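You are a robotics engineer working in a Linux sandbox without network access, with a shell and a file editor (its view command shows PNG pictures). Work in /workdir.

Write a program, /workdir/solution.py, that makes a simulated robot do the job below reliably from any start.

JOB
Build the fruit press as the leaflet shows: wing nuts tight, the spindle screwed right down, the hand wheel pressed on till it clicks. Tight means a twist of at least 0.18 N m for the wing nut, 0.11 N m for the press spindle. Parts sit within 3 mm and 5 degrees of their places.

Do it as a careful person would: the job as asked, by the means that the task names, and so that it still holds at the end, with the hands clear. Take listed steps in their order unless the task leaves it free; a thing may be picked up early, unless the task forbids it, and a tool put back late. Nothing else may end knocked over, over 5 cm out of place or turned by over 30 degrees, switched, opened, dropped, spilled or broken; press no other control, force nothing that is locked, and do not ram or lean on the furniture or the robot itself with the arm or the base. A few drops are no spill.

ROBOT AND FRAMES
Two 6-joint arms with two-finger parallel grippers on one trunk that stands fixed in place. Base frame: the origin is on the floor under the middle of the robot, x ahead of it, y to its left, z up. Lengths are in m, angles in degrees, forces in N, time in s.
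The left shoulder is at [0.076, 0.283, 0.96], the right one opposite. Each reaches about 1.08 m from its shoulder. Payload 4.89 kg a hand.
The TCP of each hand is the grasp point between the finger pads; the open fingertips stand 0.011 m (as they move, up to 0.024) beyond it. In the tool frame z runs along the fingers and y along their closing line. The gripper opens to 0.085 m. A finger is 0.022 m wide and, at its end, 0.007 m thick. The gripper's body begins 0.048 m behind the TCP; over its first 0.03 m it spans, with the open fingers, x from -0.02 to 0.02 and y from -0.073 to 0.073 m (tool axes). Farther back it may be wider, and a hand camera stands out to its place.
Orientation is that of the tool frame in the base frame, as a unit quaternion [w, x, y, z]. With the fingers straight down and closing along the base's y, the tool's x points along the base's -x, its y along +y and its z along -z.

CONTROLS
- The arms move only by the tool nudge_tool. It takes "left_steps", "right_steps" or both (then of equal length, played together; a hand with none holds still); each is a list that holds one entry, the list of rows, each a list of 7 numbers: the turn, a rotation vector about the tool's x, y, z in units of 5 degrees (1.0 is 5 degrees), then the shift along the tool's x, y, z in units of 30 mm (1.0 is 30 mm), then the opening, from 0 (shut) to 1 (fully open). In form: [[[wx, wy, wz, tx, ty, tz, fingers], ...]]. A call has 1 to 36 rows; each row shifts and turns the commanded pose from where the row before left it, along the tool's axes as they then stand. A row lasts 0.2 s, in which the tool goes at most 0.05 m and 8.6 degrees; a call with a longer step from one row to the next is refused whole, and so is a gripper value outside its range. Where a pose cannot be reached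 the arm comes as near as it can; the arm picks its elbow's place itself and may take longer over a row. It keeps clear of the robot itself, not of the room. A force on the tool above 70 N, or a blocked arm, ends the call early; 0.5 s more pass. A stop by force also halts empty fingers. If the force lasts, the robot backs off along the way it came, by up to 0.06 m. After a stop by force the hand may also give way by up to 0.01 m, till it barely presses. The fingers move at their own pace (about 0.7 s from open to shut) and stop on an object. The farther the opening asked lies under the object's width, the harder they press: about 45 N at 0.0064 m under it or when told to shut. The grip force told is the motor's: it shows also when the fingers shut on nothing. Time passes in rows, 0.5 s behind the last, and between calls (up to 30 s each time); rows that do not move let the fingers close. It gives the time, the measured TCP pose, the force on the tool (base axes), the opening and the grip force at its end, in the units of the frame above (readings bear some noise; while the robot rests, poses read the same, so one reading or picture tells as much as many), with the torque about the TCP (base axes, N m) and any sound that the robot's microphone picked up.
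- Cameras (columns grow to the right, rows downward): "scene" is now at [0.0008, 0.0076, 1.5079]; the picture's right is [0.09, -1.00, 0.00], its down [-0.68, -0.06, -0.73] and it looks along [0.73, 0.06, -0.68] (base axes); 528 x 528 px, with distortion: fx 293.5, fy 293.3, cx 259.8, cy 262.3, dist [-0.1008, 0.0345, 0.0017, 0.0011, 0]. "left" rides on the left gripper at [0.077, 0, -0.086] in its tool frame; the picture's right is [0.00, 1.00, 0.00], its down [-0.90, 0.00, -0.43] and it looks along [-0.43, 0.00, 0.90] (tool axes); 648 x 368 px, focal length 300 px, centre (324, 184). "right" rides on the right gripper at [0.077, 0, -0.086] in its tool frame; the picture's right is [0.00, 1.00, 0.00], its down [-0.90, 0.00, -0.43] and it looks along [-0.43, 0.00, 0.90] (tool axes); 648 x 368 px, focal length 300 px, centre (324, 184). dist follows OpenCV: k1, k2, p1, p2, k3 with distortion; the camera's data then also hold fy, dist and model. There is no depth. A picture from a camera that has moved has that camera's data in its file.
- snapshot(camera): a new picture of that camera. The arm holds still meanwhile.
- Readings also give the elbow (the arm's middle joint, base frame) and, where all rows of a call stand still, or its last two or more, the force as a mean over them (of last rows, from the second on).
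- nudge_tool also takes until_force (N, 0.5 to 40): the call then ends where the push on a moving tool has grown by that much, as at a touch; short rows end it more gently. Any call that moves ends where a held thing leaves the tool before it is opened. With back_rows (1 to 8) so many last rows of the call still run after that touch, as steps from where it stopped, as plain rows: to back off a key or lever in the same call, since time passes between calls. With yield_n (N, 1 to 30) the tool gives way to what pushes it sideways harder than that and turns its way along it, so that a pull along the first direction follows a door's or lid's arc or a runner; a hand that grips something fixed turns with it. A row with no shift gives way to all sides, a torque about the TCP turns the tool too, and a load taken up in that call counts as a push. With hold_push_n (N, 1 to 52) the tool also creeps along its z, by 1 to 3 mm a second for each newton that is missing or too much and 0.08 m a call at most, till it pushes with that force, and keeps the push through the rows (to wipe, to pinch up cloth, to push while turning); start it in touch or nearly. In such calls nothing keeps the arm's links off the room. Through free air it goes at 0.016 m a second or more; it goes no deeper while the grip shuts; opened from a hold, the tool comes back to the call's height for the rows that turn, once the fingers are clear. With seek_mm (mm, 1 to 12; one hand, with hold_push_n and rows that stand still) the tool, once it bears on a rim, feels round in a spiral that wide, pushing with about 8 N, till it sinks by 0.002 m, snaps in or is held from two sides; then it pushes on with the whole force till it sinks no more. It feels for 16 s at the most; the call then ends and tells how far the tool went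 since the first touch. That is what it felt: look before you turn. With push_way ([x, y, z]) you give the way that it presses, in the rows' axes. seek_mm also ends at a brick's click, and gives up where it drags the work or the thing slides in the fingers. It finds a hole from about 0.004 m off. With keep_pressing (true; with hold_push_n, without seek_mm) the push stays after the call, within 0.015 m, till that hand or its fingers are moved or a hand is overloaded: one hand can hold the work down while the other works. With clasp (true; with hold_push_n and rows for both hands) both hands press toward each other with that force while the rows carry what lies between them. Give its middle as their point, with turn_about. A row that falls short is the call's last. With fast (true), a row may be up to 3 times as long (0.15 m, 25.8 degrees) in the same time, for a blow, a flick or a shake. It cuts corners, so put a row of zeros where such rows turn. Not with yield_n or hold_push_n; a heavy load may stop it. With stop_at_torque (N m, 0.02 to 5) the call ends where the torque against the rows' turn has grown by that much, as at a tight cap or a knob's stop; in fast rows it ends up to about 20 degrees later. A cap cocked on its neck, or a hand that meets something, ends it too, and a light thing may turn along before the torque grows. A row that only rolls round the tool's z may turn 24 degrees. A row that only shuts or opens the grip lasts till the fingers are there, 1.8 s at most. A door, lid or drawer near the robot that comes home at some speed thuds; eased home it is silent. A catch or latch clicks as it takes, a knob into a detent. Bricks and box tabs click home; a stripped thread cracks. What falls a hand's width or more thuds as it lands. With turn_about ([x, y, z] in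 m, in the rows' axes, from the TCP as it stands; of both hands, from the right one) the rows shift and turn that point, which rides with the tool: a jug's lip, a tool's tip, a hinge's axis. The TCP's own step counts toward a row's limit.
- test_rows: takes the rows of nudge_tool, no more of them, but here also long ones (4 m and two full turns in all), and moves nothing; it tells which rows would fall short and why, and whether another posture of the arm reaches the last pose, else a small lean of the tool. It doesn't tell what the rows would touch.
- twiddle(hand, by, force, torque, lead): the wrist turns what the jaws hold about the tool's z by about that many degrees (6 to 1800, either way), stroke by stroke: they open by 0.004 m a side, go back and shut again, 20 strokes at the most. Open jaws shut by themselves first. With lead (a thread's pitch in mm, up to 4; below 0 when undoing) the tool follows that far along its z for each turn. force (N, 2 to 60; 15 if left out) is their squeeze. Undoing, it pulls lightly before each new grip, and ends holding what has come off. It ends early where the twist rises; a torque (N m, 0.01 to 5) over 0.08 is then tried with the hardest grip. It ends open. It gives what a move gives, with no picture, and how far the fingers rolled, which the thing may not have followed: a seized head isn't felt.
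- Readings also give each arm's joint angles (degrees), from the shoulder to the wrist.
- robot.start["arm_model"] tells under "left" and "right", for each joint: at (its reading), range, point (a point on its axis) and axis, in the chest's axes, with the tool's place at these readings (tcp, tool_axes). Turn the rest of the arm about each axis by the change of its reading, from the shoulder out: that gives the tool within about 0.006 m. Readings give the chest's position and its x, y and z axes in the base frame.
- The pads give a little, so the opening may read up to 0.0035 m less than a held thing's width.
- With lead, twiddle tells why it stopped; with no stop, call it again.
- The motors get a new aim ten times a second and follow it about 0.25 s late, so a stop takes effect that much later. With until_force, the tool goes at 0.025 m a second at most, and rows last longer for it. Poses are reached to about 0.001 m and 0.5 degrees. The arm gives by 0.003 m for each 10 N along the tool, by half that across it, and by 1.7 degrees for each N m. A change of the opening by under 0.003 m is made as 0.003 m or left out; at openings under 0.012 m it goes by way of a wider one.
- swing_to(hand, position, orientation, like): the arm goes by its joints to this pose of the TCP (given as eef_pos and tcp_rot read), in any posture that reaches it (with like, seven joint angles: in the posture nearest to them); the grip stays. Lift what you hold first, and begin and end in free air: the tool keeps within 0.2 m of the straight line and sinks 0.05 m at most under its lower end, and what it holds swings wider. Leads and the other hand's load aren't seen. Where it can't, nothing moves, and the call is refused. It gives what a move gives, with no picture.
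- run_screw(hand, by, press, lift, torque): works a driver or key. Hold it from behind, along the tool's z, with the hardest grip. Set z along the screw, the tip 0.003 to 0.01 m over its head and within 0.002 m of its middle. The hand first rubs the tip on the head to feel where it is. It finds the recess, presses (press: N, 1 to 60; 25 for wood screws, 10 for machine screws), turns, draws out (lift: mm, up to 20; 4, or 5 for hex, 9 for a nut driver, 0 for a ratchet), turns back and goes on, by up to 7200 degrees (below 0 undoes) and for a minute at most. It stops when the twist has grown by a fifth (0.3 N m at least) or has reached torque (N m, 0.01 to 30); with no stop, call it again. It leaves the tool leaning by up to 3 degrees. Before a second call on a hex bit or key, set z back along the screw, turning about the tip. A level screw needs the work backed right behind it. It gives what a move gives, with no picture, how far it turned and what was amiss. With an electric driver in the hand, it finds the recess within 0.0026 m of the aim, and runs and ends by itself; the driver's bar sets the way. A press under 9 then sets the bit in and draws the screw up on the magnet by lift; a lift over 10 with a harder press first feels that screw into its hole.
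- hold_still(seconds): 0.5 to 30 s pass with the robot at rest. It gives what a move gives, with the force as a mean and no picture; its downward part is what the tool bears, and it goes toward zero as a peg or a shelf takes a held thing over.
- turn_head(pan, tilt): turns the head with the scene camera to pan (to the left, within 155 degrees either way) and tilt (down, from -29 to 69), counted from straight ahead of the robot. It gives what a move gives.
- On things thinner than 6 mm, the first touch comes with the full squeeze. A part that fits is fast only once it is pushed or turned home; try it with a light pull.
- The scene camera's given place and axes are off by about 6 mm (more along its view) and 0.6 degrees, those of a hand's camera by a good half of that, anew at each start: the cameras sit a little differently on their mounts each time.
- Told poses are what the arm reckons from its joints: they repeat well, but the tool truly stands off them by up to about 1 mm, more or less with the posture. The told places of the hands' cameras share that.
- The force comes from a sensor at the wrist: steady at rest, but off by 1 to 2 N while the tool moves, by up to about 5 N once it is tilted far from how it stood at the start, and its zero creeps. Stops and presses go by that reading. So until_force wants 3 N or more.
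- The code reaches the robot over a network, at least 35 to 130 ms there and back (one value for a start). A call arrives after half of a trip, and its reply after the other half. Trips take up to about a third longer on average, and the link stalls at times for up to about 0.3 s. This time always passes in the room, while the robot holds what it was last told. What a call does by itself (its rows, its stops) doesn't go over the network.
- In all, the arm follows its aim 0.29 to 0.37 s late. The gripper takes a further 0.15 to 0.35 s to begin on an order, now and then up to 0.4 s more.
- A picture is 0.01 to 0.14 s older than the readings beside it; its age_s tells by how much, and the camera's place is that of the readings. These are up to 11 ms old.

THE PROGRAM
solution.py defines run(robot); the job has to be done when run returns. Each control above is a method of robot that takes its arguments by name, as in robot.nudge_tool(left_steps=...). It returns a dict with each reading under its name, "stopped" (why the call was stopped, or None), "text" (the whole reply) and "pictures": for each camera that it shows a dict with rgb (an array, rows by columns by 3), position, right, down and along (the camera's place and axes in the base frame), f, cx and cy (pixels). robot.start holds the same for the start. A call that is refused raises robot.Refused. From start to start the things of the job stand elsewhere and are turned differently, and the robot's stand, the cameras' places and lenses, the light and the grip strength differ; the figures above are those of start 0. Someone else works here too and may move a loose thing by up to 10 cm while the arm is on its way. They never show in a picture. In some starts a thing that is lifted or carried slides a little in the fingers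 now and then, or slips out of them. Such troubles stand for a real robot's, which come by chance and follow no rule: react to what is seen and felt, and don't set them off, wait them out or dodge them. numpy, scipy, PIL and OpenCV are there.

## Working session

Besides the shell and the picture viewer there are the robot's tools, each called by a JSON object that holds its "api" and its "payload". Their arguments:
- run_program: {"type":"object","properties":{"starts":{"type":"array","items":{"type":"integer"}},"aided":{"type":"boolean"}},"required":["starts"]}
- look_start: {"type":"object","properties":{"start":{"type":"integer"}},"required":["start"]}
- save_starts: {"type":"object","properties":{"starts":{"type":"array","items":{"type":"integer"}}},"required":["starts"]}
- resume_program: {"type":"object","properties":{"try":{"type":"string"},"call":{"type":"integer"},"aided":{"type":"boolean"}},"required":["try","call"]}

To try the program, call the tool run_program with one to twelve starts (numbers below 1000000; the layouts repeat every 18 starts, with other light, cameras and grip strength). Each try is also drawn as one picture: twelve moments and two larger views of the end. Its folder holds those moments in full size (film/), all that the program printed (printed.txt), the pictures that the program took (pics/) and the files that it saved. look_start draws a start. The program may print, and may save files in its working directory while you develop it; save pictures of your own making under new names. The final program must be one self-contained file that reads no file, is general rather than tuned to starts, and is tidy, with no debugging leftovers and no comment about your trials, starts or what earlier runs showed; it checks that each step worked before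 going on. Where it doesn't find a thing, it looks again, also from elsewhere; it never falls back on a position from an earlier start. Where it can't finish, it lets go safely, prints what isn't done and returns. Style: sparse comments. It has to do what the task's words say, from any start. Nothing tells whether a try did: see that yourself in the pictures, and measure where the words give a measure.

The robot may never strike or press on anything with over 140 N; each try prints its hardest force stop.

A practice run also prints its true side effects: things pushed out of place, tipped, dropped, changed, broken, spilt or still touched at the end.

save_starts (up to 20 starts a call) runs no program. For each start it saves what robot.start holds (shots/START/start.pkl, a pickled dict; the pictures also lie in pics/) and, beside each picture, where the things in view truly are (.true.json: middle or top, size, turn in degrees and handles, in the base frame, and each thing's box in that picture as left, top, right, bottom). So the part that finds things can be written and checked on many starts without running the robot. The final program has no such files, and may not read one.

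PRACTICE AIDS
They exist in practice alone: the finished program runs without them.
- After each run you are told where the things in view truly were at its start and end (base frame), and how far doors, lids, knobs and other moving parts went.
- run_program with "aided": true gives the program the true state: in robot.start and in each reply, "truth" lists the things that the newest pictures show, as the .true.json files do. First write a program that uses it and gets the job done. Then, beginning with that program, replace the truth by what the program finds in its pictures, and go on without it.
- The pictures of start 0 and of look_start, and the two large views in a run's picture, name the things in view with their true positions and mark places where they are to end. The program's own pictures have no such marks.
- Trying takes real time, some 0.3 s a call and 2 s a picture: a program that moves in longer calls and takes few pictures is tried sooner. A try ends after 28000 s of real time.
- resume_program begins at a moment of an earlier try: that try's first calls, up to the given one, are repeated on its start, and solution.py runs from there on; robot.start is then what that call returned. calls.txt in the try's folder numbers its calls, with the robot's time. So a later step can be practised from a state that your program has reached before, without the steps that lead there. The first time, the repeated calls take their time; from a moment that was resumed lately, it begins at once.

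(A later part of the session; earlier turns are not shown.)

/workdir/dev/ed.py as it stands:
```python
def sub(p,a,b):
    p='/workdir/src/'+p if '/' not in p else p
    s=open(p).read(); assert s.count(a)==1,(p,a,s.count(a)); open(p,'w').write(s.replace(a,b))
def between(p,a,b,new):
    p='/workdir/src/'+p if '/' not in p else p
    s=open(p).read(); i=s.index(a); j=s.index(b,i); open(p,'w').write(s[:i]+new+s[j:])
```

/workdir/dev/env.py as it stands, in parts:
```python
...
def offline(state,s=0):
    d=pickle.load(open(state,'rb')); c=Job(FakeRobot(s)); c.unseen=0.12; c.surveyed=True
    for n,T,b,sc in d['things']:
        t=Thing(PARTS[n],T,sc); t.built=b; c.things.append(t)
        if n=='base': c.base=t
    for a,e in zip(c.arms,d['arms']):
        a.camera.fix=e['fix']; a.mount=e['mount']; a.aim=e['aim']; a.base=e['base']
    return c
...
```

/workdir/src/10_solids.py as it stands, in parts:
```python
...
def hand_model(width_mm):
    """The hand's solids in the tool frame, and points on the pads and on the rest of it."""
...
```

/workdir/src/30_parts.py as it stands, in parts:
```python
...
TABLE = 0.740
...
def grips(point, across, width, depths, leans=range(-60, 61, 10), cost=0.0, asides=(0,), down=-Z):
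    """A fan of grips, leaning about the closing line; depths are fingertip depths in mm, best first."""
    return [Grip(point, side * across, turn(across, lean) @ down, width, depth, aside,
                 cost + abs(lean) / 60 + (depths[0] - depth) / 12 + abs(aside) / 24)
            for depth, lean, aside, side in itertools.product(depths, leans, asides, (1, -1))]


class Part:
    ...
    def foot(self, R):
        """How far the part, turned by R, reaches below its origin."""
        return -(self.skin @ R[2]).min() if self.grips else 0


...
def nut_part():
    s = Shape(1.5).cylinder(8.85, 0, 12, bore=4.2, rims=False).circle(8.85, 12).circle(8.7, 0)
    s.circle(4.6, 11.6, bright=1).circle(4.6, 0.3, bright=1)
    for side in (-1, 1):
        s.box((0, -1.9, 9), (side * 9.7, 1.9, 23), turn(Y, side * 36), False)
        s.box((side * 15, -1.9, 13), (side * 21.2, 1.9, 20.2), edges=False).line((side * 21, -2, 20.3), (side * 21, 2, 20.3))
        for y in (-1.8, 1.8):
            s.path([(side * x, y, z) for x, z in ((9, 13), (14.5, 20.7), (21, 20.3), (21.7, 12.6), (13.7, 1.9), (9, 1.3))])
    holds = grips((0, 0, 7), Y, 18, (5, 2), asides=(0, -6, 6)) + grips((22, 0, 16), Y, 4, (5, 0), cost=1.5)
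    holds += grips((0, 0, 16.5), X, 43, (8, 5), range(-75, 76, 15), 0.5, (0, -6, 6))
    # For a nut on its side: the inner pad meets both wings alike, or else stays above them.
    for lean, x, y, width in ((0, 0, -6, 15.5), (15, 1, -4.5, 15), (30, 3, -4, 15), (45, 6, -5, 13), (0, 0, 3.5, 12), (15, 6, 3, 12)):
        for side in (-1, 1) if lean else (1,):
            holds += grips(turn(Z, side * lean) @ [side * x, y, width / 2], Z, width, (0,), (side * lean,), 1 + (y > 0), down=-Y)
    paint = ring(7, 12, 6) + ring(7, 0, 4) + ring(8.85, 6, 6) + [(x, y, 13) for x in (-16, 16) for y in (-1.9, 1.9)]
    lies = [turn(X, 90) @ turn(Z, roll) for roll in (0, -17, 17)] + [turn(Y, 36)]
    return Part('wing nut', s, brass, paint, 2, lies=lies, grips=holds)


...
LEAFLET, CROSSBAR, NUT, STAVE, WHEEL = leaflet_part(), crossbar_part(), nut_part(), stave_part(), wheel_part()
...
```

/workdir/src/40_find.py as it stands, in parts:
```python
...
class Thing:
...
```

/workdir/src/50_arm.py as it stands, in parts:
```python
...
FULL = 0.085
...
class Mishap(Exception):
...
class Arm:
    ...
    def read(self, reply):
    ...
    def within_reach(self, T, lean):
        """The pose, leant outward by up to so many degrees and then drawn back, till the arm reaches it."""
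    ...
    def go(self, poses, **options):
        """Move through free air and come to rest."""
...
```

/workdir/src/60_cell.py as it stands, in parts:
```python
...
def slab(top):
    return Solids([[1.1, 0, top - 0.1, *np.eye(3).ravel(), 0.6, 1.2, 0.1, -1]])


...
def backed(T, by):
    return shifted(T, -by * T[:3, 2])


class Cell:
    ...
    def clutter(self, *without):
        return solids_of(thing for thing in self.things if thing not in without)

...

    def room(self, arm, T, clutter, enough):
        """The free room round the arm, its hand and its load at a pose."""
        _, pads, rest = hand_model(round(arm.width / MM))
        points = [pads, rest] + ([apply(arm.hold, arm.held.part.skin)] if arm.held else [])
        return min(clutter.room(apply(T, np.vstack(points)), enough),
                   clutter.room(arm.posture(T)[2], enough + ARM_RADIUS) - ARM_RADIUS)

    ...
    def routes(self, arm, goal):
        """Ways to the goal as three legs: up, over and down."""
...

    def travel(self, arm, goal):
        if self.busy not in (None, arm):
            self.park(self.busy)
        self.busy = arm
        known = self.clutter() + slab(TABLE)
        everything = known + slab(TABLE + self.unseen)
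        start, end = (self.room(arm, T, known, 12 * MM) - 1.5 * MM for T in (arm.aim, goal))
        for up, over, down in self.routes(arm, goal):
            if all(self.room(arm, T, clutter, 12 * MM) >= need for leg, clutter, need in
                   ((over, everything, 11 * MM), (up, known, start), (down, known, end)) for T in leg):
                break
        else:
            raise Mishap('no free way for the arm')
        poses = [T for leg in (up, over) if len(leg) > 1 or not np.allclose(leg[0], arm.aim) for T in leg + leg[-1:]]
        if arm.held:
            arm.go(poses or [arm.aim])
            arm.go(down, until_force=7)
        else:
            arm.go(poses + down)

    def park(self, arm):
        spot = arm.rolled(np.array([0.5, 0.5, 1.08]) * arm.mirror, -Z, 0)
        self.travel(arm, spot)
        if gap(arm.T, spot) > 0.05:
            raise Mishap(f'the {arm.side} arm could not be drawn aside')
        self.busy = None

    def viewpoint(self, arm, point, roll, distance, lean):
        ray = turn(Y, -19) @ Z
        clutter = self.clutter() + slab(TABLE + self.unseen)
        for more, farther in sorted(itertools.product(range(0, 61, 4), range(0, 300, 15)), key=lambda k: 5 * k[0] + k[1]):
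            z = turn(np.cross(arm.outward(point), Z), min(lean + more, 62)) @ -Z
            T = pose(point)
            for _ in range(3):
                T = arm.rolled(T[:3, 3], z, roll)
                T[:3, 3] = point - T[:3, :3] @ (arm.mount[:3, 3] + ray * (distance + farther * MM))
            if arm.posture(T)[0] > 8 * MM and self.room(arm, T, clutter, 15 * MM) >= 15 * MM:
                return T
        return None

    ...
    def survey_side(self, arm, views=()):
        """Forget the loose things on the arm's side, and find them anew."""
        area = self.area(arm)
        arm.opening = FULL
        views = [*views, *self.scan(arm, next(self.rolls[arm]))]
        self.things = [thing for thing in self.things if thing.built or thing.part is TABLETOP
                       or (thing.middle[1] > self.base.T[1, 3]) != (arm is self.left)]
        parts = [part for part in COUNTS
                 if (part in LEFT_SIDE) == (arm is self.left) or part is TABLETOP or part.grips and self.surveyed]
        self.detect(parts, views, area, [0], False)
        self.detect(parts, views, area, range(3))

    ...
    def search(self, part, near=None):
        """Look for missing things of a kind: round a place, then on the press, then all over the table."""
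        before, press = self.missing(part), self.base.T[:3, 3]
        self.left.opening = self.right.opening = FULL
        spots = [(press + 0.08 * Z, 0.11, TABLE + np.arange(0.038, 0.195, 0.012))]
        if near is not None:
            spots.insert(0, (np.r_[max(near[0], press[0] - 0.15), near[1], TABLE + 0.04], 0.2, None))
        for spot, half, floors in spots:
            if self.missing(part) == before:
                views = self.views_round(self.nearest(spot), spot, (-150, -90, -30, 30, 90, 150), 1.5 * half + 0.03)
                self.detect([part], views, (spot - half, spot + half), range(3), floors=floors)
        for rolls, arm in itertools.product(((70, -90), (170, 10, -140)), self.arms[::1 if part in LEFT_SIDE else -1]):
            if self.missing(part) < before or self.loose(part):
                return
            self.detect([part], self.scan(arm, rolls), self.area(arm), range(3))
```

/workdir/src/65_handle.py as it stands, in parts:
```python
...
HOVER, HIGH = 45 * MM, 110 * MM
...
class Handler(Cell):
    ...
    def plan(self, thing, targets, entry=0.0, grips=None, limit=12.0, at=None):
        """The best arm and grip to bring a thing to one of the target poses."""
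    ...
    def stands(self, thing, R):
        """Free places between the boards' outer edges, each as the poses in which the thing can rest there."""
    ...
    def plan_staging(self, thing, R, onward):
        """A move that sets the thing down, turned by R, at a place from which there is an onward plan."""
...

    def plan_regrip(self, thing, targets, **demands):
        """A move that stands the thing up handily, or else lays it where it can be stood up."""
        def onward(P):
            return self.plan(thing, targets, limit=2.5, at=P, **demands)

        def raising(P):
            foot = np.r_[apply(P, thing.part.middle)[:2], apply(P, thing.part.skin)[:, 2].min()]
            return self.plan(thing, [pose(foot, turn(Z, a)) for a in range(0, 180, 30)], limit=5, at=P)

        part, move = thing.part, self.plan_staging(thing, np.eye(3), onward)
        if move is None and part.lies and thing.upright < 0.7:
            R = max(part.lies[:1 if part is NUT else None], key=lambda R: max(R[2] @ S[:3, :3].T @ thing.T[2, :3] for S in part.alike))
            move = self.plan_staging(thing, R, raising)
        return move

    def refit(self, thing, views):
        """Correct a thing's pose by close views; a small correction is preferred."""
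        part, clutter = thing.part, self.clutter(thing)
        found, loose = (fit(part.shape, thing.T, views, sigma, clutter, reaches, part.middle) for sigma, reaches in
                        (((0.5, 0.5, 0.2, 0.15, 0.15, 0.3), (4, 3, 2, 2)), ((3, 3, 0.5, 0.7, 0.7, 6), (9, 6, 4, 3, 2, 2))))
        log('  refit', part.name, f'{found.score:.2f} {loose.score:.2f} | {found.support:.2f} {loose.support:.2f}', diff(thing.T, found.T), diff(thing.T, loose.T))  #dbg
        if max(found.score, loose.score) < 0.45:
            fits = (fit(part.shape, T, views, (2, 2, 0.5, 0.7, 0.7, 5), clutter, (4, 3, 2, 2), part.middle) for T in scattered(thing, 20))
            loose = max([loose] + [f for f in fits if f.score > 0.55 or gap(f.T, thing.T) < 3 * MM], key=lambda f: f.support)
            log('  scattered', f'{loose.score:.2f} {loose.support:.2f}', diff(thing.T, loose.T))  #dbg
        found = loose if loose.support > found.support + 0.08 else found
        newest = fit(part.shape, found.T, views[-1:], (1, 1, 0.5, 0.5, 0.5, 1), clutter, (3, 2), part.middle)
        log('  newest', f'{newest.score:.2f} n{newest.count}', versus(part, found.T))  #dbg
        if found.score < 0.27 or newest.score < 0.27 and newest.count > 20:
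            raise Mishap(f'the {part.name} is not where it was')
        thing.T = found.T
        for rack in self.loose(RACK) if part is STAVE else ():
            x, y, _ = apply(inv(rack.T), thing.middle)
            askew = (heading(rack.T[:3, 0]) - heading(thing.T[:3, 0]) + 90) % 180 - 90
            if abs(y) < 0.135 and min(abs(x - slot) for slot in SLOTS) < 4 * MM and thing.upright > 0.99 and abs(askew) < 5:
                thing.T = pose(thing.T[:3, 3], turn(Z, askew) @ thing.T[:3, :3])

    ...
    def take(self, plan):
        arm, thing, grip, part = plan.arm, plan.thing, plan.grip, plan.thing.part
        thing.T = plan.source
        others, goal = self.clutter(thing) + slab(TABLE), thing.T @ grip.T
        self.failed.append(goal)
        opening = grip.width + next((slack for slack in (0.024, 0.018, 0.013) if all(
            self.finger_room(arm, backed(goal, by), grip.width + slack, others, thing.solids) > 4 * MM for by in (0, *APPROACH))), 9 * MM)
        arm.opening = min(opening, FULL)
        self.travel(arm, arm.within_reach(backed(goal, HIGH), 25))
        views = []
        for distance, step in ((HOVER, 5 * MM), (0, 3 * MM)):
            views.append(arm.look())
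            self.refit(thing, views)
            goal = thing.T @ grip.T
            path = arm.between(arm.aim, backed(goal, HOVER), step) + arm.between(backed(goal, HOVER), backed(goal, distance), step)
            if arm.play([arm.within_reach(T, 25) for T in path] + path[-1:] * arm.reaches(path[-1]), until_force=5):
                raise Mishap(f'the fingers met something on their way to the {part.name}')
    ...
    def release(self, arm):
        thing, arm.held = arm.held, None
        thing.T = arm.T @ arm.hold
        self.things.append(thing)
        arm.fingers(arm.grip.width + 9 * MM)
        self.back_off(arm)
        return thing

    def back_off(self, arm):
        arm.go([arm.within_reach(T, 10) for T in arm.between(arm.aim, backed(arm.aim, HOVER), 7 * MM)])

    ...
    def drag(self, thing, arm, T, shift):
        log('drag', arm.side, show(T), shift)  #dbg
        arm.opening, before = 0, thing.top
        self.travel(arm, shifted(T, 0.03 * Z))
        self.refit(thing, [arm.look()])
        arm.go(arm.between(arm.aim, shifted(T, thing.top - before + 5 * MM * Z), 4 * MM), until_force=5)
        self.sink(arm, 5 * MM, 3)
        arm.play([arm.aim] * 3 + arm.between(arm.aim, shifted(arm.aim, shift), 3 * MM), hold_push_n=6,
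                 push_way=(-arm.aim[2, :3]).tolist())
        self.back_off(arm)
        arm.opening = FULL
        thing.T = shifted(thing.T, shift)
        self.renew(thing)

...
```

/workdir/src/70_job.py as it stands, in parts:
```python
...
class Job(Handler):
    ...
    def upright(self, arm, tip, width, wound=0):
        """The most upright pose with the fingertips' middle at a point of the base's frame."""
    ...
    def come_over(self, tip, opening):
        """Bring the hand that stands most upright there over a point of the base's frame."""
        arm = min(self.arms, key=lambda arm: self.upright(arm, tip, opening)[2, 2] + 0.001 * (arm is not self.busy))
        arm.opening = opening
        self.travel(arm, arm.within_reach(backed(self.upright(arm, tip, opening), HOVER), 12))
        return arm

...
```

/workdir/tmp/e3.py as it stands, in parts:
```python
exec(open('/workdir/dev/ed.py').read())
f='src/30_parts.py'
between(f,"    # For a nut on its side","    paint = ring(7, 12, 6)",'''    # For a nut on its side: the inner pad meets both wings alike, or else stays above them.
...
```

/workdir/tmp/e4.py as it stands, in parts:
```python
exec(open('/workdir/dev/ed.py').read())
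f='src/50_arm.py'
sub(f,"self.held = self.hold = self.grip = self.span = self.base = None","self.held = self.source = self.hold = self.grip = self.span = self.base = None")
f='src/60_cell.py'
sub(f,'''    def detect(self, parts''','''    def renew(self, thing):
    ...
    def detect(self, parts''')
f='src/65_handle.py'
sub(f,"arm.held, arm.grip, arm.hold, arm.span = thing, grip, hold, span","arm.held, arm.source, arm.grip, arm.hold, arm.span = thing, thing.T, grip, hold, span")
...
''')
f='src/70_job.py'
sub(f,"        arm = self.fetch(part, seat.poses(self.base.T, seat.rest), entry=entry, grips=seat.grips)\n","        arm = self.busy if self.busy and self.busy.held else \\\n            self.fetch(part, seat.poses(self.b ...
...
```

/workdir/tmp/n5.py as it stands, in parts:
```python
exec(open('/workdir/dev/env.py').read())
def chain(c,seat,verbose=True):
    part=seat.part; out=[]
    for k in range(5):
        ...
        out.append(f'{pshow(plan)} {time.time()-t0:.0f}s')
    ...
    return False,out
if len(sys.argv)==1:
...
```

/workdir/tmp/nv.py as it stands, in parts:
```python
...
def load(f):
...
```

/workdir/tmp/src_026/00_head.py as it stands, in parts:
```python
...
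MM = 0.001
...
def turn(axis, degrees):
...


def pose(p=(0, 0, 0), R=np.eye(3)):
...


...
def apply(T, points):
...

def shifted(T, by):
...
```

```bash
cd /workdir; cat > tmp/e5.py <<'E'
exec(open('/workdir/dev/ed.py').read())
f='30_parts.py'
sub(f,"grips((0, 0, 16.5), X, 43, (8, 5), range(-75, 76, 15), 0.5, (0, -6, 6))","grips((0, 0, 14), X, 43, (8, 4), range(-135, 136, 15), 0.5, (0, -7, 7))")
sub(f,"""    for lean, x, y, width in ((0, 0, -6, 15.5), (15, 1, -4.5, 15), (30, 3, -4, 15), (45, 6, -5, 13), (0, 0, 3.5, 12), (15, 6, 3, 12)):
""","""    for lean, x, y, width in ((0, 0, -6, 15.5), (15, 1, -4.5, 15), (30, 3, -4, 15), (45, 6, -5, 13),
                              (0, 0, 3.5, 12), (15, 6, 3, 12), (30, 6, 4, 12), (45, 8, 4, 12)):
""")
sub(f," + [turn(Y, 36)]"," + [turn(X, 130), turn(Y, 36)]")
f='60_cell.py'
sub(f,'''    def room(self, arm, T, clutter, enough):
        """The free room round the arm, its hand and its load at a pose."""
        _, pads, rest = hand_model(round(arm.width / MM))''','''    def room(self, arm, T, clutter, enough, opening=None):
        """The free room round the arm, its hand and its load at a pose."""
        _, pads, rest = hand_model(round((arm.width if arm.held or opening is None else opening) / MM))''')
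between(f,"    def travel(self, arm, goal):","    def park(",'''    def travel(self, arm, goal, opening=FULL):
        """Go over everything to the goal; empty fingers take the opening while they are up there."""
        if self.busy not in (None, arm):
            self.park(self.busy)
        self.busy = arm
        known = self.clutter() + slab(TABLE)
        everything = known + slab(TABLE + self.unseen)
        start, end = (self.room(arm, T, known, 12 * MM, width) - 1.5 * MM for T, width in ((arm.aim, None), (goal, opening)))
        for up, over, down in self.routes(arm, goal):
            legs = ((over, everything, 11 * MM, opening), (over[:10], everything, 11 * MM, None),
                    (up, known, start, None), (down, known, end, opening))
            if all(self.room(arm, T, clutter, 12 * MM, width) >= need for leg, clutter, need, width in legs for T in leg):
                break
        else:
            raise Mishap('no free way for the arm')
        up, over = (leg + leg[-1:] if len(leg) > 1 or not np.allclose(leg[0], arm.aim) else [] for leg in (up, over))
        if arm.held:
            arm.go(up + over or [arm.aim])
            arm.go(down, until_force=7)
            return
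        if opening > arm.width + 5 * MM:
            arm.go(up or [arm.aim])
            up = []
        arm.opening = opening
        arm.go(up + over + down)

''')
sub(f,"self.room(arm, T, clutter, 15 * MM) >= 15 * MM","self.room(arm, T, clutter, 15 * MM, FULL) >= 15 * MM")
sub(f,"        arm.opening = FULL\n        views = [*views","        views = [*views")
sub(f,"        self.left.opening = self.right.opening = FULL\n","")
f='65_handle.py'
sub(f,'''        arm.opening = min(opening, FULL)
        self.travel(arm, arm.within_reach(backed(goal, HIGH), 25))''','''        self.travel(arm, arm.within_reach(backed(goal, HIGH), 25), min(opening, FULL))''')
sub(f,'''        arm.opening, before = 0, thing.top
        self.travel(arm, shifted(T, 0.03 * Z))''','''        before = thing.top
        self.travel(arm, shifted(T, 0.03 * Z), 0)''')
sub(f,"        self.back_off(arm)\n        arm.opening = FULL\n","        self.back_off(arm)\n")
f='70_job.py'
sub(f,'''        arm.opening = opening
        self.travel(arm, arm.within_reach(backed(self.upright(arm, tip, opening), HOVER), 12))''','''        self.travel(arm, arm.within_reach(backed(self.upright(arm, tip, opening), HOVER), 12), opening)''')
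E
python tmp/e5.py; cat > tmp/n7.py <<'E'
sys_argv=__import__('sys').argv; sys_argv.append('x')
exec(open('/workdir/tmp/n5.py').read().split("if len(sys.argv)==1")[0])
run='026_start9'
c=offline(f'runs/{run}/state_17.pkl',9); T=pickle.load(open(f'tmp/nut_{run}.pkl','rb')); keep=[t for t in c.things if t.part is not NUT or t.built]
Q=turn(Z,180-178)@turn(X,130)
for T in (T,pose([.8099,-.0532,.7486],turn(Z,-171.5)@turn(X,88)@turn(Z,17)),pose([.8055,-.045,.7545],turn(Z,-178)@turn(X,130))):
  c.things=keep+[Thing(NUT,T)]; th=c.things[-1]; print(T[2,:3],T[:3,2],NUT.foot(T[:3,:3]))
  chain(c,c.seats[17])
E
python tmp/n7.py
```

```text
[0.2954 0.9536 0.0588] [-0.1436  0.9879  0.0588] 0.008439151393407831
     False left 7.39 w12 [810 -48 778] y8 t13 -> [782 -120 787] y30 t30 82s
     False right 3.73 w43 [780 -98 774] y-60 t60 -> [758 -127 776] y180 t30 6s
     True left 0.60 w18 [773 -127 779] y90 t0 -> [845 221 952] y178 t0 0s
[0.2922 0.9557 0.0349] [-0.1477  0.9884  0.0349] 0.008458141478356105
     False left 7.04 w12 [809 -48 778] y8 t13 -> [782 -120 787] y30 t30 82s
     False right 3.73 w43 [780 -98 774] y-60 t60 -> [758 -127 776] y180 t30 6s
     True left 0.60 w18 [773 -127 779] y90 t0 -> [845 221 952] y178 t0 0s
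[ 0.      0.766  -0.6428] [-0.0267  0.7656 -0.6428] 0.014492944637841424
     False None 1s
```

```bash
cd /workdir; cat > tmp/e6.py <<'E'
exec(open('/workdir/dev/ed.py').read())
f='30_parts.py'
sub(f,"grips((0, 0, 14), X, 43, (8, 4), range(-135, 136, 15), 0.5, (0, -7, 7))","grips((0, 0, 14), X, 43, (8, 4), range(-60, 61, 15), 0.5, (0, -7, 7))\n    holds += grips((0, 0, 12.6), X, 43, (3,), range(100, 166, 15), 0.5, (-7, 7))")
f='65_handle.py'
between(f,"    def plan_regrip(","    def refit(",'''    def plan_regrip(self, thing, targets, **demands):
        """A move that stands the thing up handily, or else lays it where it can be turned on from."""
        part = thing.part

        def turning(R):
            def onward(P):
                foot = np.r_[apply(P, part.middle)[:2], apply(P, part.skin)[:, 2].min() + part.foot(R)]
                return self.plan(thing, [pose(foot, turn(Z, a) @ R) for a in range(0, 180 if R[2, 2] > 0.9 else 360, 30)], limit=5, at=P)
            return onward

        move = self.plan_staging(thing, np.eye(3), lambda P: self.plan(thing, targets, limit=2.5, at=P, **demands))
        if move or not part.lies or thing.upright > 0.7:
            return move
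        R = max(part.lies, key=lambda R: max(R[2] @ S[:3, :3].T @ thing.T[2, :3] for S in part.alike))
        level = part.lies[0] if part is NUT else R
        move = self.plan_staging(thing, level, turning(np.eye(3)))
        return move if move or R is level else self.plan_staging(thing, R, turning(level))

''')
E
python tmp/e6.py; sed -i 's/^for T in (T,pose(\[.8099.*17)),pose/for T in (pose/; s/turn(X,130))):$/turn(X,130)),):/' tmp/n7.py; time python tmp/n7.py
```

```text
[ 0.      0.766  -0.6428] [-0.0267  0.7656 -0.6428] 0.014492944637841424
     False right 8.10 w43 [805 -34 767] y-88 t15 -> [775 -85 777] y120 t15 567s
Still running in the background as job /tmp/bash_jobs.1000/9e93b9a0d3ba (pid 20302).
```

```bash
kill -- -$(cat /tmp/bash_jobs.1000/9e93b9a0d3ba/pid); cd /workdir; cat > tmp/e7.py <<'E'
exec(open('/workdir/dev/ed.py').read())
f='65_handle.py'
between(f,"        plans = []\n        for poses in itertools.islice(self.stands(thing, R), 150","    def plan_regrip(",'''        places = itertools.islice(self.stands(thing, R), 150 if grips else 0)
        moves = ([self.plan(thing, [P], grips=grips) for P in poses] for poses in places)
        plans = []
        for choice in itertools.islice(filter(any, moves), 60):
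            for move in sorted(filter(None, choice), key=lambda move: move.cost):
                then = onward(move.target)
                if then:
                    move.cost += then.cost
                    plans.append(move)
                    break
            if len(plans) == 8:
                break
        return min(plans, key=lambda plan: plan.cost, default=None)

''')
E
python tmp/e7.py; time timeout 500 python tmp/n7.py; cat tmp/mc.py
```

```text
[ 0.      0.766  -0.6428] [-0.0267  0.7656 -0.6428] 0.014492944637841424
     False right 8.52 w43 [805 -34 767] y-88 t15 -> [775 -85 777] y120 t15 22s
     False right 6.60 w12 [780 -96 782] y20 t42 -> [791 -100 787] y-150 t15 17s
     False right 3.75 w43 [780 -83 774] y-60 t60 -> [781 -95 776] y-120 t30 25s
     True left 0.57 w18 [788 -82 779] y150 t0 -> [845 221 952] y178 t0 0s
exec(open('/workdir/dev/env.py').read())
# random lying staves in recorded layouts
seed=int(sys.argv[1]); N=int(sys.argv[2]); rng=np.random.default_rng(seed); out=[]
for it in range(N):
    s=int(rng.choice([0,1,2,3,4,5,7,8]))
    c=offline(f'/workdir/runs/023_start{s}/state_survey.pkl',s); c.busy=c.left
    c.things=[t for t in c.things if t.part not in (STAVE,STRAINER)]
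    c.left.width=c.right.width=FULL
    for k,seat in enumerate(c.seats[:10]):
        t=Thing(seat.part,seat.poses(c.base.T,seat.home)[0]); t.built=True; c.things.append(t)
    seat=c.seats[10]; tg=seat.poses(c.base.T,seat.rest)
    while True:
        R=turn(Z,rng.uniform(0,360))@STAVE.lies[int(rng.random()<.75)]
        p=np.array([rng.uniform(.6,1.04),c.base.T[1,3]+rng.uniform(0,.52),TABLE])
        P=pose(p-(R@STAVE.middle)*[1,1,0]+Z*STAVE.foot(R),R); sk=apply(P,STAVE.skin); ok=False
        for h in (0,.0102):
            if c.clutter().room(sk+(h+.0005)*Z,.01)>0 and c.clutter().distance((p+h*Z)[None])[0]<.001+(h==0): ok=True; break
        if ok and c.clutter().room(sk+(h+.006)*Z,.01)>.003: break
    st=Thing(STAVE,shifted(P,h*Z)); c.things.append(st); t0=time.time(); steps=[]
    def drag(thing,arm,T,shift): steps.append(f'drag {arm.side[0]} t{angle(T[:3,2],-Z):.0f} {(shift*1000).round()[:2]}'); thing.T=shifted(thing.T,shift)
    def take(plan): steps.append('clear '+plan.thing.part.name); plan.thing.T=plan.target
    c.drag=drag; c.take=take; c.set_down=lambda *a:None
    for k in range(7):
        m,direct=c.choose(STAVE,tg,entry=.02,grips=None)
        if m is None:
            if c.make_room(st): continue
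            steps.append('NONE'); break
        steps.append(f"{'D' if direct else 's'}{m.cost:.1f} t{angle((m.source@m.grip.T)[:3,2],-Z):.0f}")
        if direct: break
        st.T=m.target
    if len(steps)!=2: print(s,(p*1000).round(),'flat' if abs(R[2,0])>.9 else 'edge',f'h{h*1000:.0f} dir{heading(R[:,2])%180:.0f}',steps,f'{time.time()-t0:.0f}s',flush=True)
    if 'NONE' in steps: pickle.dump((s,[(t.part.name,t.T,t.built) for t in c.things]),open(f'/workdir/tmp/none_{seed}_{it}.pkl','wb'))bash: kill: (-20302) - No such process

real	1m4.784s
user	1m0.964s
sys	0m3.828s
```

```bash
cd /workdir; cat /tmp/bash_jobs.1000/9e93b9a0d3ba/stdout | tail -30; cat /tmp/bash_jobs.1000/9e93b9a0d3ba/stderr | tail; wc -l src/*.py; ls runs | tail -20
```

```text
[ 0.      0.766  -0.6428] [-0.0267  0.7656 -0.6428] 0.014492944637841424
     False right 8.10 w43 [805 -34 767] y-88 t15 -> [775 -85 777] y120 t15 567s
     False right 6.73 w12 [780 -96 782] y20 t42 -> [776 -115 787] y-150 t15 21s
     False right 3.73 w43 [765 -98 774] y-60 t60 -> [758 -127 776] y180 t30 6s
     True left 0.60 w18 [773 -127 779] y90 t0 -> [845 221 952] y178 t0 0s

real	9m54.526s
user	9m22.982s
sys	0m16.699s
    70 src/00_head.py
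   185 src/10_solids.py
   187 src/20_vision.py
   195 src/30_parts.py
   212 src/40_find.py
   165 src/50_arm.py
   267 src/60_cell.py
   460 src/65_handle.py
   293 src/70_job.py
  2034 total
023_start1
023_start2
023_start3
023_start4
023_start5
023_start7
023_start8
024_start1
025_start5
026_start10
026_start11
026_start12
026_start13
026_start14
026_start15
026_start16
026_start17
026_start6
026_start9
027_start9
```

```bash
cd /workdir; cat src/00_head.py src/10_solids.py src/20_vision.py
```

```text
import copy
import functools
import itertools
import math

import cv2
import numpy as np
from scipy.spatial.transform import Rotation

X, Y, Z = np.eye(3)
MM = 0.001


def unit(v):
    v = np.asarray(v, float)
    return v / np.maximum(np.linalg.norm(v, axis=-1, keepdims=True), 1e-12)


def turn(axis, degrees):
    return Rotation.from_rotvec(unit(axis) * np.radians(degrees)).as_matrix()


def pose(p=(0, 0, 0), R=np.eye(3)):
    T = np.eye(4)
    T[:3, :3], T[:3, 3] = R, p
    return T


def inv(T):
    return pose(-T[:3, :3].T @ T[:3, 3], T[:3, :3].T)


def apply(T, points):
    return np.asarray(points, float) @ T[:3, :3].T + T[:3, 3]


def shifted(T, by):
    return pose(T[:3, 3] + by, T[:3, :3])


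def rotvec(R):
    return Rotation.from_matrix(R).as_rotvec()


def from_rotvec(w):
    return Rotation.from_rotvec(w).as_matrix()


def angle(a, b):
    return np.degrees(np.arccos(np.clip(unit(a) @ unit(b), -1, 1)))


def heading(v):
    return np.degrees(np.arctan2(v[1], v[0]))


def gap(A, B):
    return np.linalg.norm(A[:3, 3] - B[:3, 3])


def twist(A, B):
    return np.degrees(np.linalg.norm(rotvec(A[:3, :3].T @ B[:3, :3])))


def align(a, b):
    """The smallest rotation that takes direction a to direction b."""
    axis = np.cross(a, b)
    if np.linalg.norm(axis) < 1e-9:
        axis = np.cross(a, X if abs(a[0]) < 0.9 else Y)
    return turn(axis, angle(a, b))


# ---------------------------------------------------------------- solids and edge models

class Solids:
    """Boxes and hollow cylinders. A row: centre, axes, half sizes, bore radius (-1 for a box)."""

    def __init__(self, rows=()):
        self.rows = np.array(rows, float).reshape(-1, 16)
        self.c, self.half, self.bore = self.rows[:, :3], self.rows[:, 12:15], self.rows[:, 15]
        self.R = self.rows[:, 3:12].reshape(-1, 3, 3)
        self.radius = np.linalg.norm(self.half, axis=1)
        extent = (np.abs(self.R) @ self.half[..., None])[..., 0]
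        self.lo, self.hi = self.c - extent, self.c + extent

    def __add__(self, other):
        return Solids(np.vstack([self.rows, other.rows]))

    def moved(self, T):
        return Solids(np.c_[apply(T, self.c), (T[:3, :3] @ self.R).reshape(-1, 9), self.half, self.bore])

    def near(self, p, reach):
        return Solids(self.rows[self.distances(np.reshape(p, (1, 3)))[:, 0] < reach])

    def local(self, points):
        return (points[None] - self.c[:, None]) @ self.R

    def distances(self, points):
        q = np.abs(self.local(points))
        d = q - self.half[:, None]
        k = self.bore >= 0
        r = np.hypot(q[k, :, 0], q[k, :, 1])
        bore = self.bore[k, None]
        d[k, :, 0] = np.maximum(r - self.half[k, None, 0], np.where(bore > 0, bore - r, -1))
        d[k, :, 1] = -1
        return np.linalg.norm(np.maximum(d, 0), axis=2) + np.minimum(d.max(2), 0)

    def distance(self, points):
        return self.distances(points).min(0, initial=1.0)

    def room(self, points, enough):
        """The least distance to the points, as far as it is less than enough."""
        close = ((self.lo < points.max(0) + enough) & (self.hi > points.min(0) - enough)).all(1)
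        if not close.any():
            return enough
        points = points[points[:, 2] < self.hi[close, 2].max() + enough]
        return Solids(self.rows[close]).distances(points).min(initial=enough)

    def skin(self, step):
        """Points on the surfaces, at most about a step apart."""
        points = []
        for c, R, half, bore in zip(self.c, self.R, self.half, self.bore):
            xs, ys, zs = (np.linspace(-h, h, int(2 * h / step) + 2) for h in half)
            if bore < 0:
                q = np.array(list(itertools.product(xs, ys, zs)))
                q = q[(np.abs(q) > half - 1e-9).any(1)]
            else:
                a = np.linspace(0, 2 * np.pi, max(8, int(6.3 * half[0] / step)), endpoint=False)
                rings = [(half[0], z) for z in zs] + [(r, z) for z in zs[[0, -1]] for r in np.arange(bore, half[0], step)]
                q = np.vstack([np.c_[r * np.cos(a), r * np.sin(a), z + 0 * a] for r, z in rings])
            points.append(c + q @ R.T)
        return np.vstack(points)

    def hide(self, eye, points, slack=1.2 * MM):
        """Which of the points are hidden from the eye."""
        if not len(points) or not len(self.rows):
            return np.zeros(len(points), bool)
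        rays = points - eye
        length = np.linalg.norm(rays, axis=1)
        rays = rays / length[:, None]
        to = self.c - eye
        along = to @ rays.T
        close = (to ** 2).sum(1)[:, None] - along ** 2 < self.radius[:, None] ** 2
        i, j = np.nonzero(close & (along - self.radius[:, None] < length))
        o = np.einsum('nk,nkl->nl', -to[i], self.R[i])
        d = np.einsum('nk,nkl->nl', rays[j], self.R[i])
        d = np.where(np.abs(d) < 1e-9, 1e-9, d)
        half, bore = self.half[i] - 0.1 * MM, self.bore[i]
        a, b = (-half - o) / d, (half - o) / d
        enter = np.maximum(np.minimum(a, b).max(1), 0.01)
        leave = np.minimum(np.maximum(a, b).min(1), length[j] - slack)
        dd = (d[:, :2] ** 2).sum(1)
        mid = -(o[:, :2] * d[:, :2]).sum(1) / dd
        miss = (o[:, :2] ** 2).sum(1) - mid ** 2 * dd
        outer = np.where(bore >= 0, np.sqrt(np.maximum(half[:, 0] ** 2 - miss, 0) / dd), np.inf)
        inner = np.where(bore > 0, np.sqrt(np.maximum((bore + 0.1 * MM) ** 2 - miss, 0) / dd), 0)
        enter, leave = np.maximum(enter, mid - outer), np.minimum(leave, mid + outer)
        hit = (leave > enter) & ((enter < mid - inner) | (leave > mid + inner))
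        return np.bincount(j[hit], minlength=len(points)) > 0


class Shape:
    """A part's solids and the edges that pictures show of it; lengths are given in mm."""

    def __init__(self, step=2.5):
        self.step = step
        self.solids = Solids()
        self.edges = np.zeros((0, 9))
        self.outlines = []

    def _add(self, points, tangents, bright):
        rows = np.c_[points * MM, np.broadcast_to(tangents, points.shape), np.broadcast_to(bright, points.shape)]
        self.edges = np.vstack([self.edges, rows])
        return self

    def line(self, a, b, bright=(0, 0, 0)):
        a, b = np.array(a, float), np.array(b, float)
        length = np.linalg.norm(b - a)
        n = max(2, int(round(length / self.step)))
        margin = min(1.5 / length, 0.3)
        return self._add(a + np.linspace(margin, 1 - margin, n)[:, None] * (b - a), unit(b - a), bright)

    def path(self, corners):
        for a, b in zip(corners, corners[1:]):
            self.line(a, b)
        return self

    def circle(self, r, z, at=(0, 0), bright=0, arc=(0, 360)):
        n = max(12, int(np.radians(arc[1] - arc[0]) * r / self.step))
        a = np.radians(arc[0] + (np.arange(n) + 0.5) / n * (arc[1] - arc[0]))
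        out = np.c_[np.cos(a), np.sin(a), 0 * a]
        return self._add(out * r + [*at, z], np.cross(Z, out), out * bright)

    def box(self, lo, hi, R=np.eye(3), edges=True):
        lo, hi = np.array(lo, float), np.array(hi, float)
        self.solids += Solids([[*R @ (lo + hi) / 2 * MM, *R.ravel(), *np.abs(hi - lo) / 2 * MM, -1]])
        for a in itertools.product((0, 1), repeat=3) if edges else ():
            for k in np.nonzero(np.array(a) == 0)[0]:
                self.line(R @ np.where(a, hi, lo), R @ np.where(a + np.eye(3)[k], hi, lo))
        return self

    def cylinder(self, r, z0, z1, bore=0, at=(0, 0), R=np.eye(3), rims=True, sides=True):
        centre = R @ [*at, (z0 + z1) / 2] * MM
        self.solids += Solids([[*centre, *R.ravel(), r * MM, r * MM, (z1 - z0) / 2 * MM, bore * MM]])
        for z in (z0, z1) if rims else ():
            for radius in (r, bore) if bore else (r,):
                self.circle(radius, z, at)
        if sides:
            heights = np.linspace(z0 + 1.5, z1 - 1.5, max(2, int((z1 - z0) / self.step)))
            self.outlines.append((np.array(at) * MM, r * MM, heights * MM))
        return self

    def beam(self, a, b, half_x, half_width):
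        """A solid bar between two points of the y-z plane."""
        a, b = np.array([0, *a], float), np.array([0, *b], float)
        R = np.c_[X, np.cross(unit(b - a), X), unit(b - a)]
        margin = np.array([half_x, half_width, half_width * 0.6])
        return self.box(a @ R - margin, b @ R + margin, R, edges=False)

    def samples(self, eye):
        """Edge points, tangents and brighter sides as seen from an eye in the part's frame."""
        rows = [self.edges]
        for at, r, heights in self.outlines:
            to = eye[:2] - at
            far = np.linalg.norm(to)
            for side in (-1, 1) if far > 1.3 * r else ():
                a = np.arctan2(to[1], to[0]) + side * np.arccos(r / far)
                row = np.array([at[0] + r * np.cos(a), at[1] + r * np.sin(a), 0, 0, 0, 1, 0, 0, 0])
                rows.append(row + heights[:, None] * np.eye(9)[2])
        rows = np.vstack(rows)
        return rows[~self.solids.hide(eye, rows[:, :3])]


def fingertip(width):
    """How far the fingertips stand beyond the TCP at this opening."""
    return np.sqrt(0.0575 ** 2 - (width / 2 - 0.0057) ** 2) - 0.033


@functools.cache
def hand_model(width_mm):
    """The hand's solids in the tool frame, and points on the pads and on the rest of it."""
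    w, t = width_mm / 2, fingertip(width_mm * MM) / MM
    pads, links, body = Shape(), Shape(), Shape()
    for k in (-1, 1):
        pads.box((-11, k * w, t - 38), (11, k * (w + 7.5), t), edges=False)
        pads.box((-7.5, k * (w + 7), t - 38), (7.5, k * (w + 13), t - 6), edges=False)
        links.beam((k * (w + 7), t - 44), (k * 13, -62), 19.5, 6)
        links.beam((k * (w + 7), t - 45), (k * (w + 26), t - 48), 13.5, 6)
        links.beam((k * (w + 26), t - 47), (k * (56 + w / 6), -66 - w / 2.2), 13.5, 7)
    links.box((-16, -24, -60), (16, 24, -48), edges=False)
    body.box((-19.5, -54, -92), (19.5, 54, -58), edges=False)
    body.cylinder(39, -295, -81)
    camera = Shape().box((64, -15, -116), (101, 15, -83), edges=False).box((37, -7, -126), (64, 7, -104), edges=False)
    rest = np.vstack([links.solids.skin(8 * MM), (body.solids + camera.solids).skin(13 * MM)])
    return pads.solids + links.solids + body.solids, pads.solids.skin(5 * MM), rest


# ---------------------------------------------------------------- pictures

FINE = np.float32(128)


def sample(image, uv):
    values = cv2.remap(image, np.ascontiguousarray(uv, np.float32), None, cv2.INTER_LINEAR)
    return values / FINE if image.dtype == np.int16 else values


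def packed(image):
    return np.clip(np.round(image * FINE), -32767, 32767).astype(np.int16)


def camera_axes(picture):
    return Rotation.from_matrix(np.c_[picture['right'], picture['down'], picture['along']]).as_matrix()


class Camera:
    """A hand camera; fix is its true pose relative to the told one."""

    def __init__(self):
        self.fix = np.eye(4)


class View:
    def __init__(self, picture, camera, told, tool, width):
        self.camera, self.told, self.tool = camera, told, tool
        self.f, self.centre = picture['f'], np.array([picture['cx'], picture['cy']]) - 0.5
        rgb = cv2.GaussianBlur(picture['rgb'].astype(np.float32), (0, 0), 0.7)
        self.rgb, self.size = np.round(rgb).astype(np.uint8), np.array(rgb.shape[1::-1])
        self.fresh = np.full(rgb.shape[:2], 255, np.uint8)
        self.fingers = hand_model(round(width / MM))[0].moved(tool)
        mix = np.array([[0.4, 0.45, 0.15], [0.8, -0.8, 0], [0.3, 0.3, -0.6]], np.float32)
        channels = rgb @ mix.T
        channels[..., 1:] = cv2.GaussianBlur(channels[..., 1:], (0, 0), 0.7)
        level = np.sqrt(cv2.GaussianBlur(channels[..., 0], (0, 0), 4) + 15)[..., None]
        gx, gy = cv2.Scharr(channels, -1, 1, 0) / level, cv2.Scharr(channels, -1, 0, 1) / level
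        grain = np.percentile(np.sqrt((gx ** 2 + gy ** 2).sum(2)), 25)
        self.gx, self.gy = packed(gx / (grain + 1)), packed(gy / (grain + 1))

    @property
    def T(self):
        return self.told @ self.camera.fix

    def ridges(self):
        """Thinned edges as the products of their normals' parts, and where the fingers leave the view free."""
        gx, gy = self.gx / FINE, self.gy / FINE
        a, b, c = ((p * q).sum(2) for p, q in ((gx, gx), (gx, gy), (gy, gy)))
        power = np.hypot(a - c, 2 * b)
        normal = cv2.merge(cv2.polarToCart(None, np.arctan2(2 * b, a - c) / 2))
        grid = np.dstack(np.meshgrid(*map(np.arange, self.size)))
        crest = (power >= sample(power, grid + normal)) & (power > sample(power, grid - normal))
        trust = crest * power / (power + 9)
        nx, ny = cv2.split(normal)
        ridges = cv2.GaussianBlur(np.dstack([nx * nx, nx * ny, ny * ny]) * trust[..., None] * 2.3, (0, 0), 1.0)
        rays = np.dstack([(grid[::4, ::4] + 1.5 - self.centre) / self.f, np.ones(grid[::4, ::4].shape[:2])])
        hidden = self.fingers.hide(self.T[:3, 3], apply(self.T, rays.reshape(-1, 3))).reshape(rays.shape[:2])
        free = cv2.resize(cv2.erode(np.float32(~hidden), np.ones((3, 3))), tuple(self.size))
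        return packed(np.dstack([ridges, free]))

    def project(self, points):
        q = apply(inv(self.T), points)
        return q[..., :2] / np.maximum(q[..., 2:], 1e-3) * self.f + self.centre

    def inside(self, uv, margin=4):
        return ((uv > margin) & (uv < self.size - 1 - margin)).all(-1)

    def sees(self, points, clutter):
        seen = self.inside(self.project(points))
        seen[seen] = ~(self.fingers + clutter).hide(self.T[:3, 3], points[seen])
        return seen

    def colours(self, points):
        return sample(self.rgb, self.project(points)[None])[0]

    def without(self, things):
        """This view with the edges of known things left out."""
        mask = np.full(self.size[::-1], 255, np.uint8)
        clutter = solids_of(things)
        for thing in things:
            rows = thing.part.shape.samples(apply(inv(thing.T), self.T[:3, 3]))
            rows = rows[self.sees(apply(thing.T, rows[:, :3]), clutter)]
            ends = [self.project(apply(thing.T, rows[:, :3] + k * rows[:, 3:6] * thing.part.shape.step * MM)) for k in (-0.6, 0.6)]
            cv2.polylines(mask, np.round(np.stack(ends, 1)).astype(np.int32), False, 0, 3)
        view = copy.copy(self)
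        view.fresh = cv2.GaussianBlur(mask, (0, 0), 0.8)
        return view

    def probe(self, shape, T, reach, clutter):
        """For each visible edge point of the part: the edge strength along its normal."""
        C = self.T
        rows = shape.samples(apply(inv(T), C[:3, 3]))
        rows = rows[self.sees(apply(T, rows[:, :3]), clutter)]
        points = apply(T, rows[:, :3])
        uv = self.project(points)
        tangent = self.project(points + rows[:, 3:6] @ T[:3, :3].T * MM) - uv
        keep = np.linalg.norm(tangent, axis=1) > 0.25 * self.f * MM / np.linalg.norm(points - C[:3, 3], axis=1)
        keep &= self.fresh[tuple(np.round(uv).astype(int).T[::-1])] > 127
        rows, points, uv, tangent = rows[keep], points[keep], uv[keep], unit(tangent[keep])
        if len(rows) < 3:
            return None
        normal = tangent[:, ::-1] * [-1, 1]
        bright = np.sign(((self.project(points + rows[:, 6:] @ T[:3, :3].T * MM) - uv) * normal).sum(1))
        bright *= np.abs(rows[:, 6:]).sum(1) > 0
        offsets = np.arange(-reach, reach + 0.1, 0.5 if reach < 5 else 1)
        grid = uv[:, None] + offsets[:, None] * normal[:, None]
        gx, gy = (sum(sample(g, grid + k * tangent[:, None]) for k in (-1.2, 0, 1.2)) / 3
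                  for g in (self.gx, self.gy))
        across = gx * normal[:, None, :1] + gy * normal[:, None, 1:]
        along = gx * tangent[:, None, :1] + gy * tangent[:, None, 1:]
        strength = np.sqrt(np.maximum((across ** 2).sum(2) - 2 * (along ** 2).sum(2), 0))
        strength *= across[..., 0] * bright[:, None] >= 0
        return points, normal, offsets, strength, np.abs(rows[:, 3:6]).argmax(1)

    def match(self, shape, T, reach, clutter):
        """Edge points, their normals, the offsets to the picture's edges in px, the trust in those, and their ways."""
        found = self.probe(shape, T, reach, clutter)
        if found is None:
            return None
        points, normal, offsets, s, ways = found
        peak = (s[:, 1:-1] > s[:, :-2]) & (s[:, 1:-1] >= s[:, 2:])
        trust = peak * s[:, 1:-1] ** 2 / (s[:, 1:-1] ** 2 + 9)
        k = (trust * s[:, 1:-1] ** 0.3 * np.exp(-(offsets[1:-1] / reach) ** 2 * 1.5)).argmax(1)
        i = np.arange(len(k))
        a, b, c = s[i, k], s[i, k + 1], s[i, k + 2]
        fine = np.clip(0.5 * (c - a) / np.maximum(2 * b - a - c, 1e-6), -0.5, 0.5)
        return points, normal, offsets[k + 1] + fine * (offsets[1] - offsets[0]), trust[i, k], ways

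    def slopes(self, points, normal):
        """The shift of points along the picture's normals (px) for each metre that they move."""
        C = self.T
        q = apply(inv(C), points)
        g = np.c_[normal, -(normal * q[:, :2]).sum(1) / q[:, 2]] * self.f / q[:, 2:]
        return g @ C[:3, :3].T


class Fit:
    """A fitted pose, and the shares of its edge points that lie on (score) and near (support) edges in the pictures."""

    def __init__(self, T, count=0, score=0.0, support=0.0):
        self.T, self.count, self.score, self.support = T, count, score, support


def fit(shape, T0, views, sigma, clutter=Solids(), reaches=(5, 3, 2, 2), pivot=(0, 0, 0), axes=np.eye(3), camera=None):
    """Fit a part's pose to the views. sigma: how far it may be off, in mm and degrees along the axes.
    With a camera, that camera's mounting is fitted as well."""
    sigma = np.r_[np.array(sigma[:3]) * MM, np.radians(sigma[3:])]
    if camera:
        sigma = np.r_[sigma, [3 * MM] * 3, np.radians([0.35] * 3)]
    x = np.zeros(len(sigma))
    if camera:
        x[6:] = np.r_[camera.fix[:3, 3], rotvec(camera.fix[:3, :3])]
    T, about = T0, apply(T0, pivot)
    for reach in reaches:
        J, r, trust, ways = [], [], [], []
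        for view in views:
            found = view.match(shape, T, reach, clutter)
            if found is None:
                continue
            points, normal, offset, weight, way = found
            g = view.slopes(points, normal)
            columns = [g @ axes, np.cross(points - apply(T, pivot), g) @ axes]
            if camera:
                C = view.T
                columns += [-g @ C[:3, :3], -np.cross(points - C[:3, 3], g) @ C[:3, :3]]
            J.append(np.hstack(columns))
            r.append(offset)
            trust.append(weight)
            ways.append(way)
        if not J:
            return Fit(T)
        J, r, trust, ways = map(np.concatenate, (J, r, trust, ways))
        step = np.zeros(len(x))
        for scale in np.geomspace(reach, max(0.5, reach / 6), 6):
            w = trust / (1 + ((r - J @ step) / scale) ** 2) ** 2
            H = J.T @ (J * w[:, None]) + np.diag(sigma ** -2.0)
            step = np.linalg.solve(H, J.T @ (w * r) - x / sigma ** 2)
        x += step
        T = pose(about + axes @ x[:3], from_rotvec(axes @ x[3:6])) @ shifted(T0, -about)
        if camera:
            camera.fix = pose(x[6:9], from_rotvec(x[9:]))
    shares = (np.average(trust * np.exp(-((r - J @ step) / px) ** 2), weights=np.bincount(ways)[ways] ** -0.5) for px in (1, 2.2))
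    return Fit(T, len(r), *shares)
```

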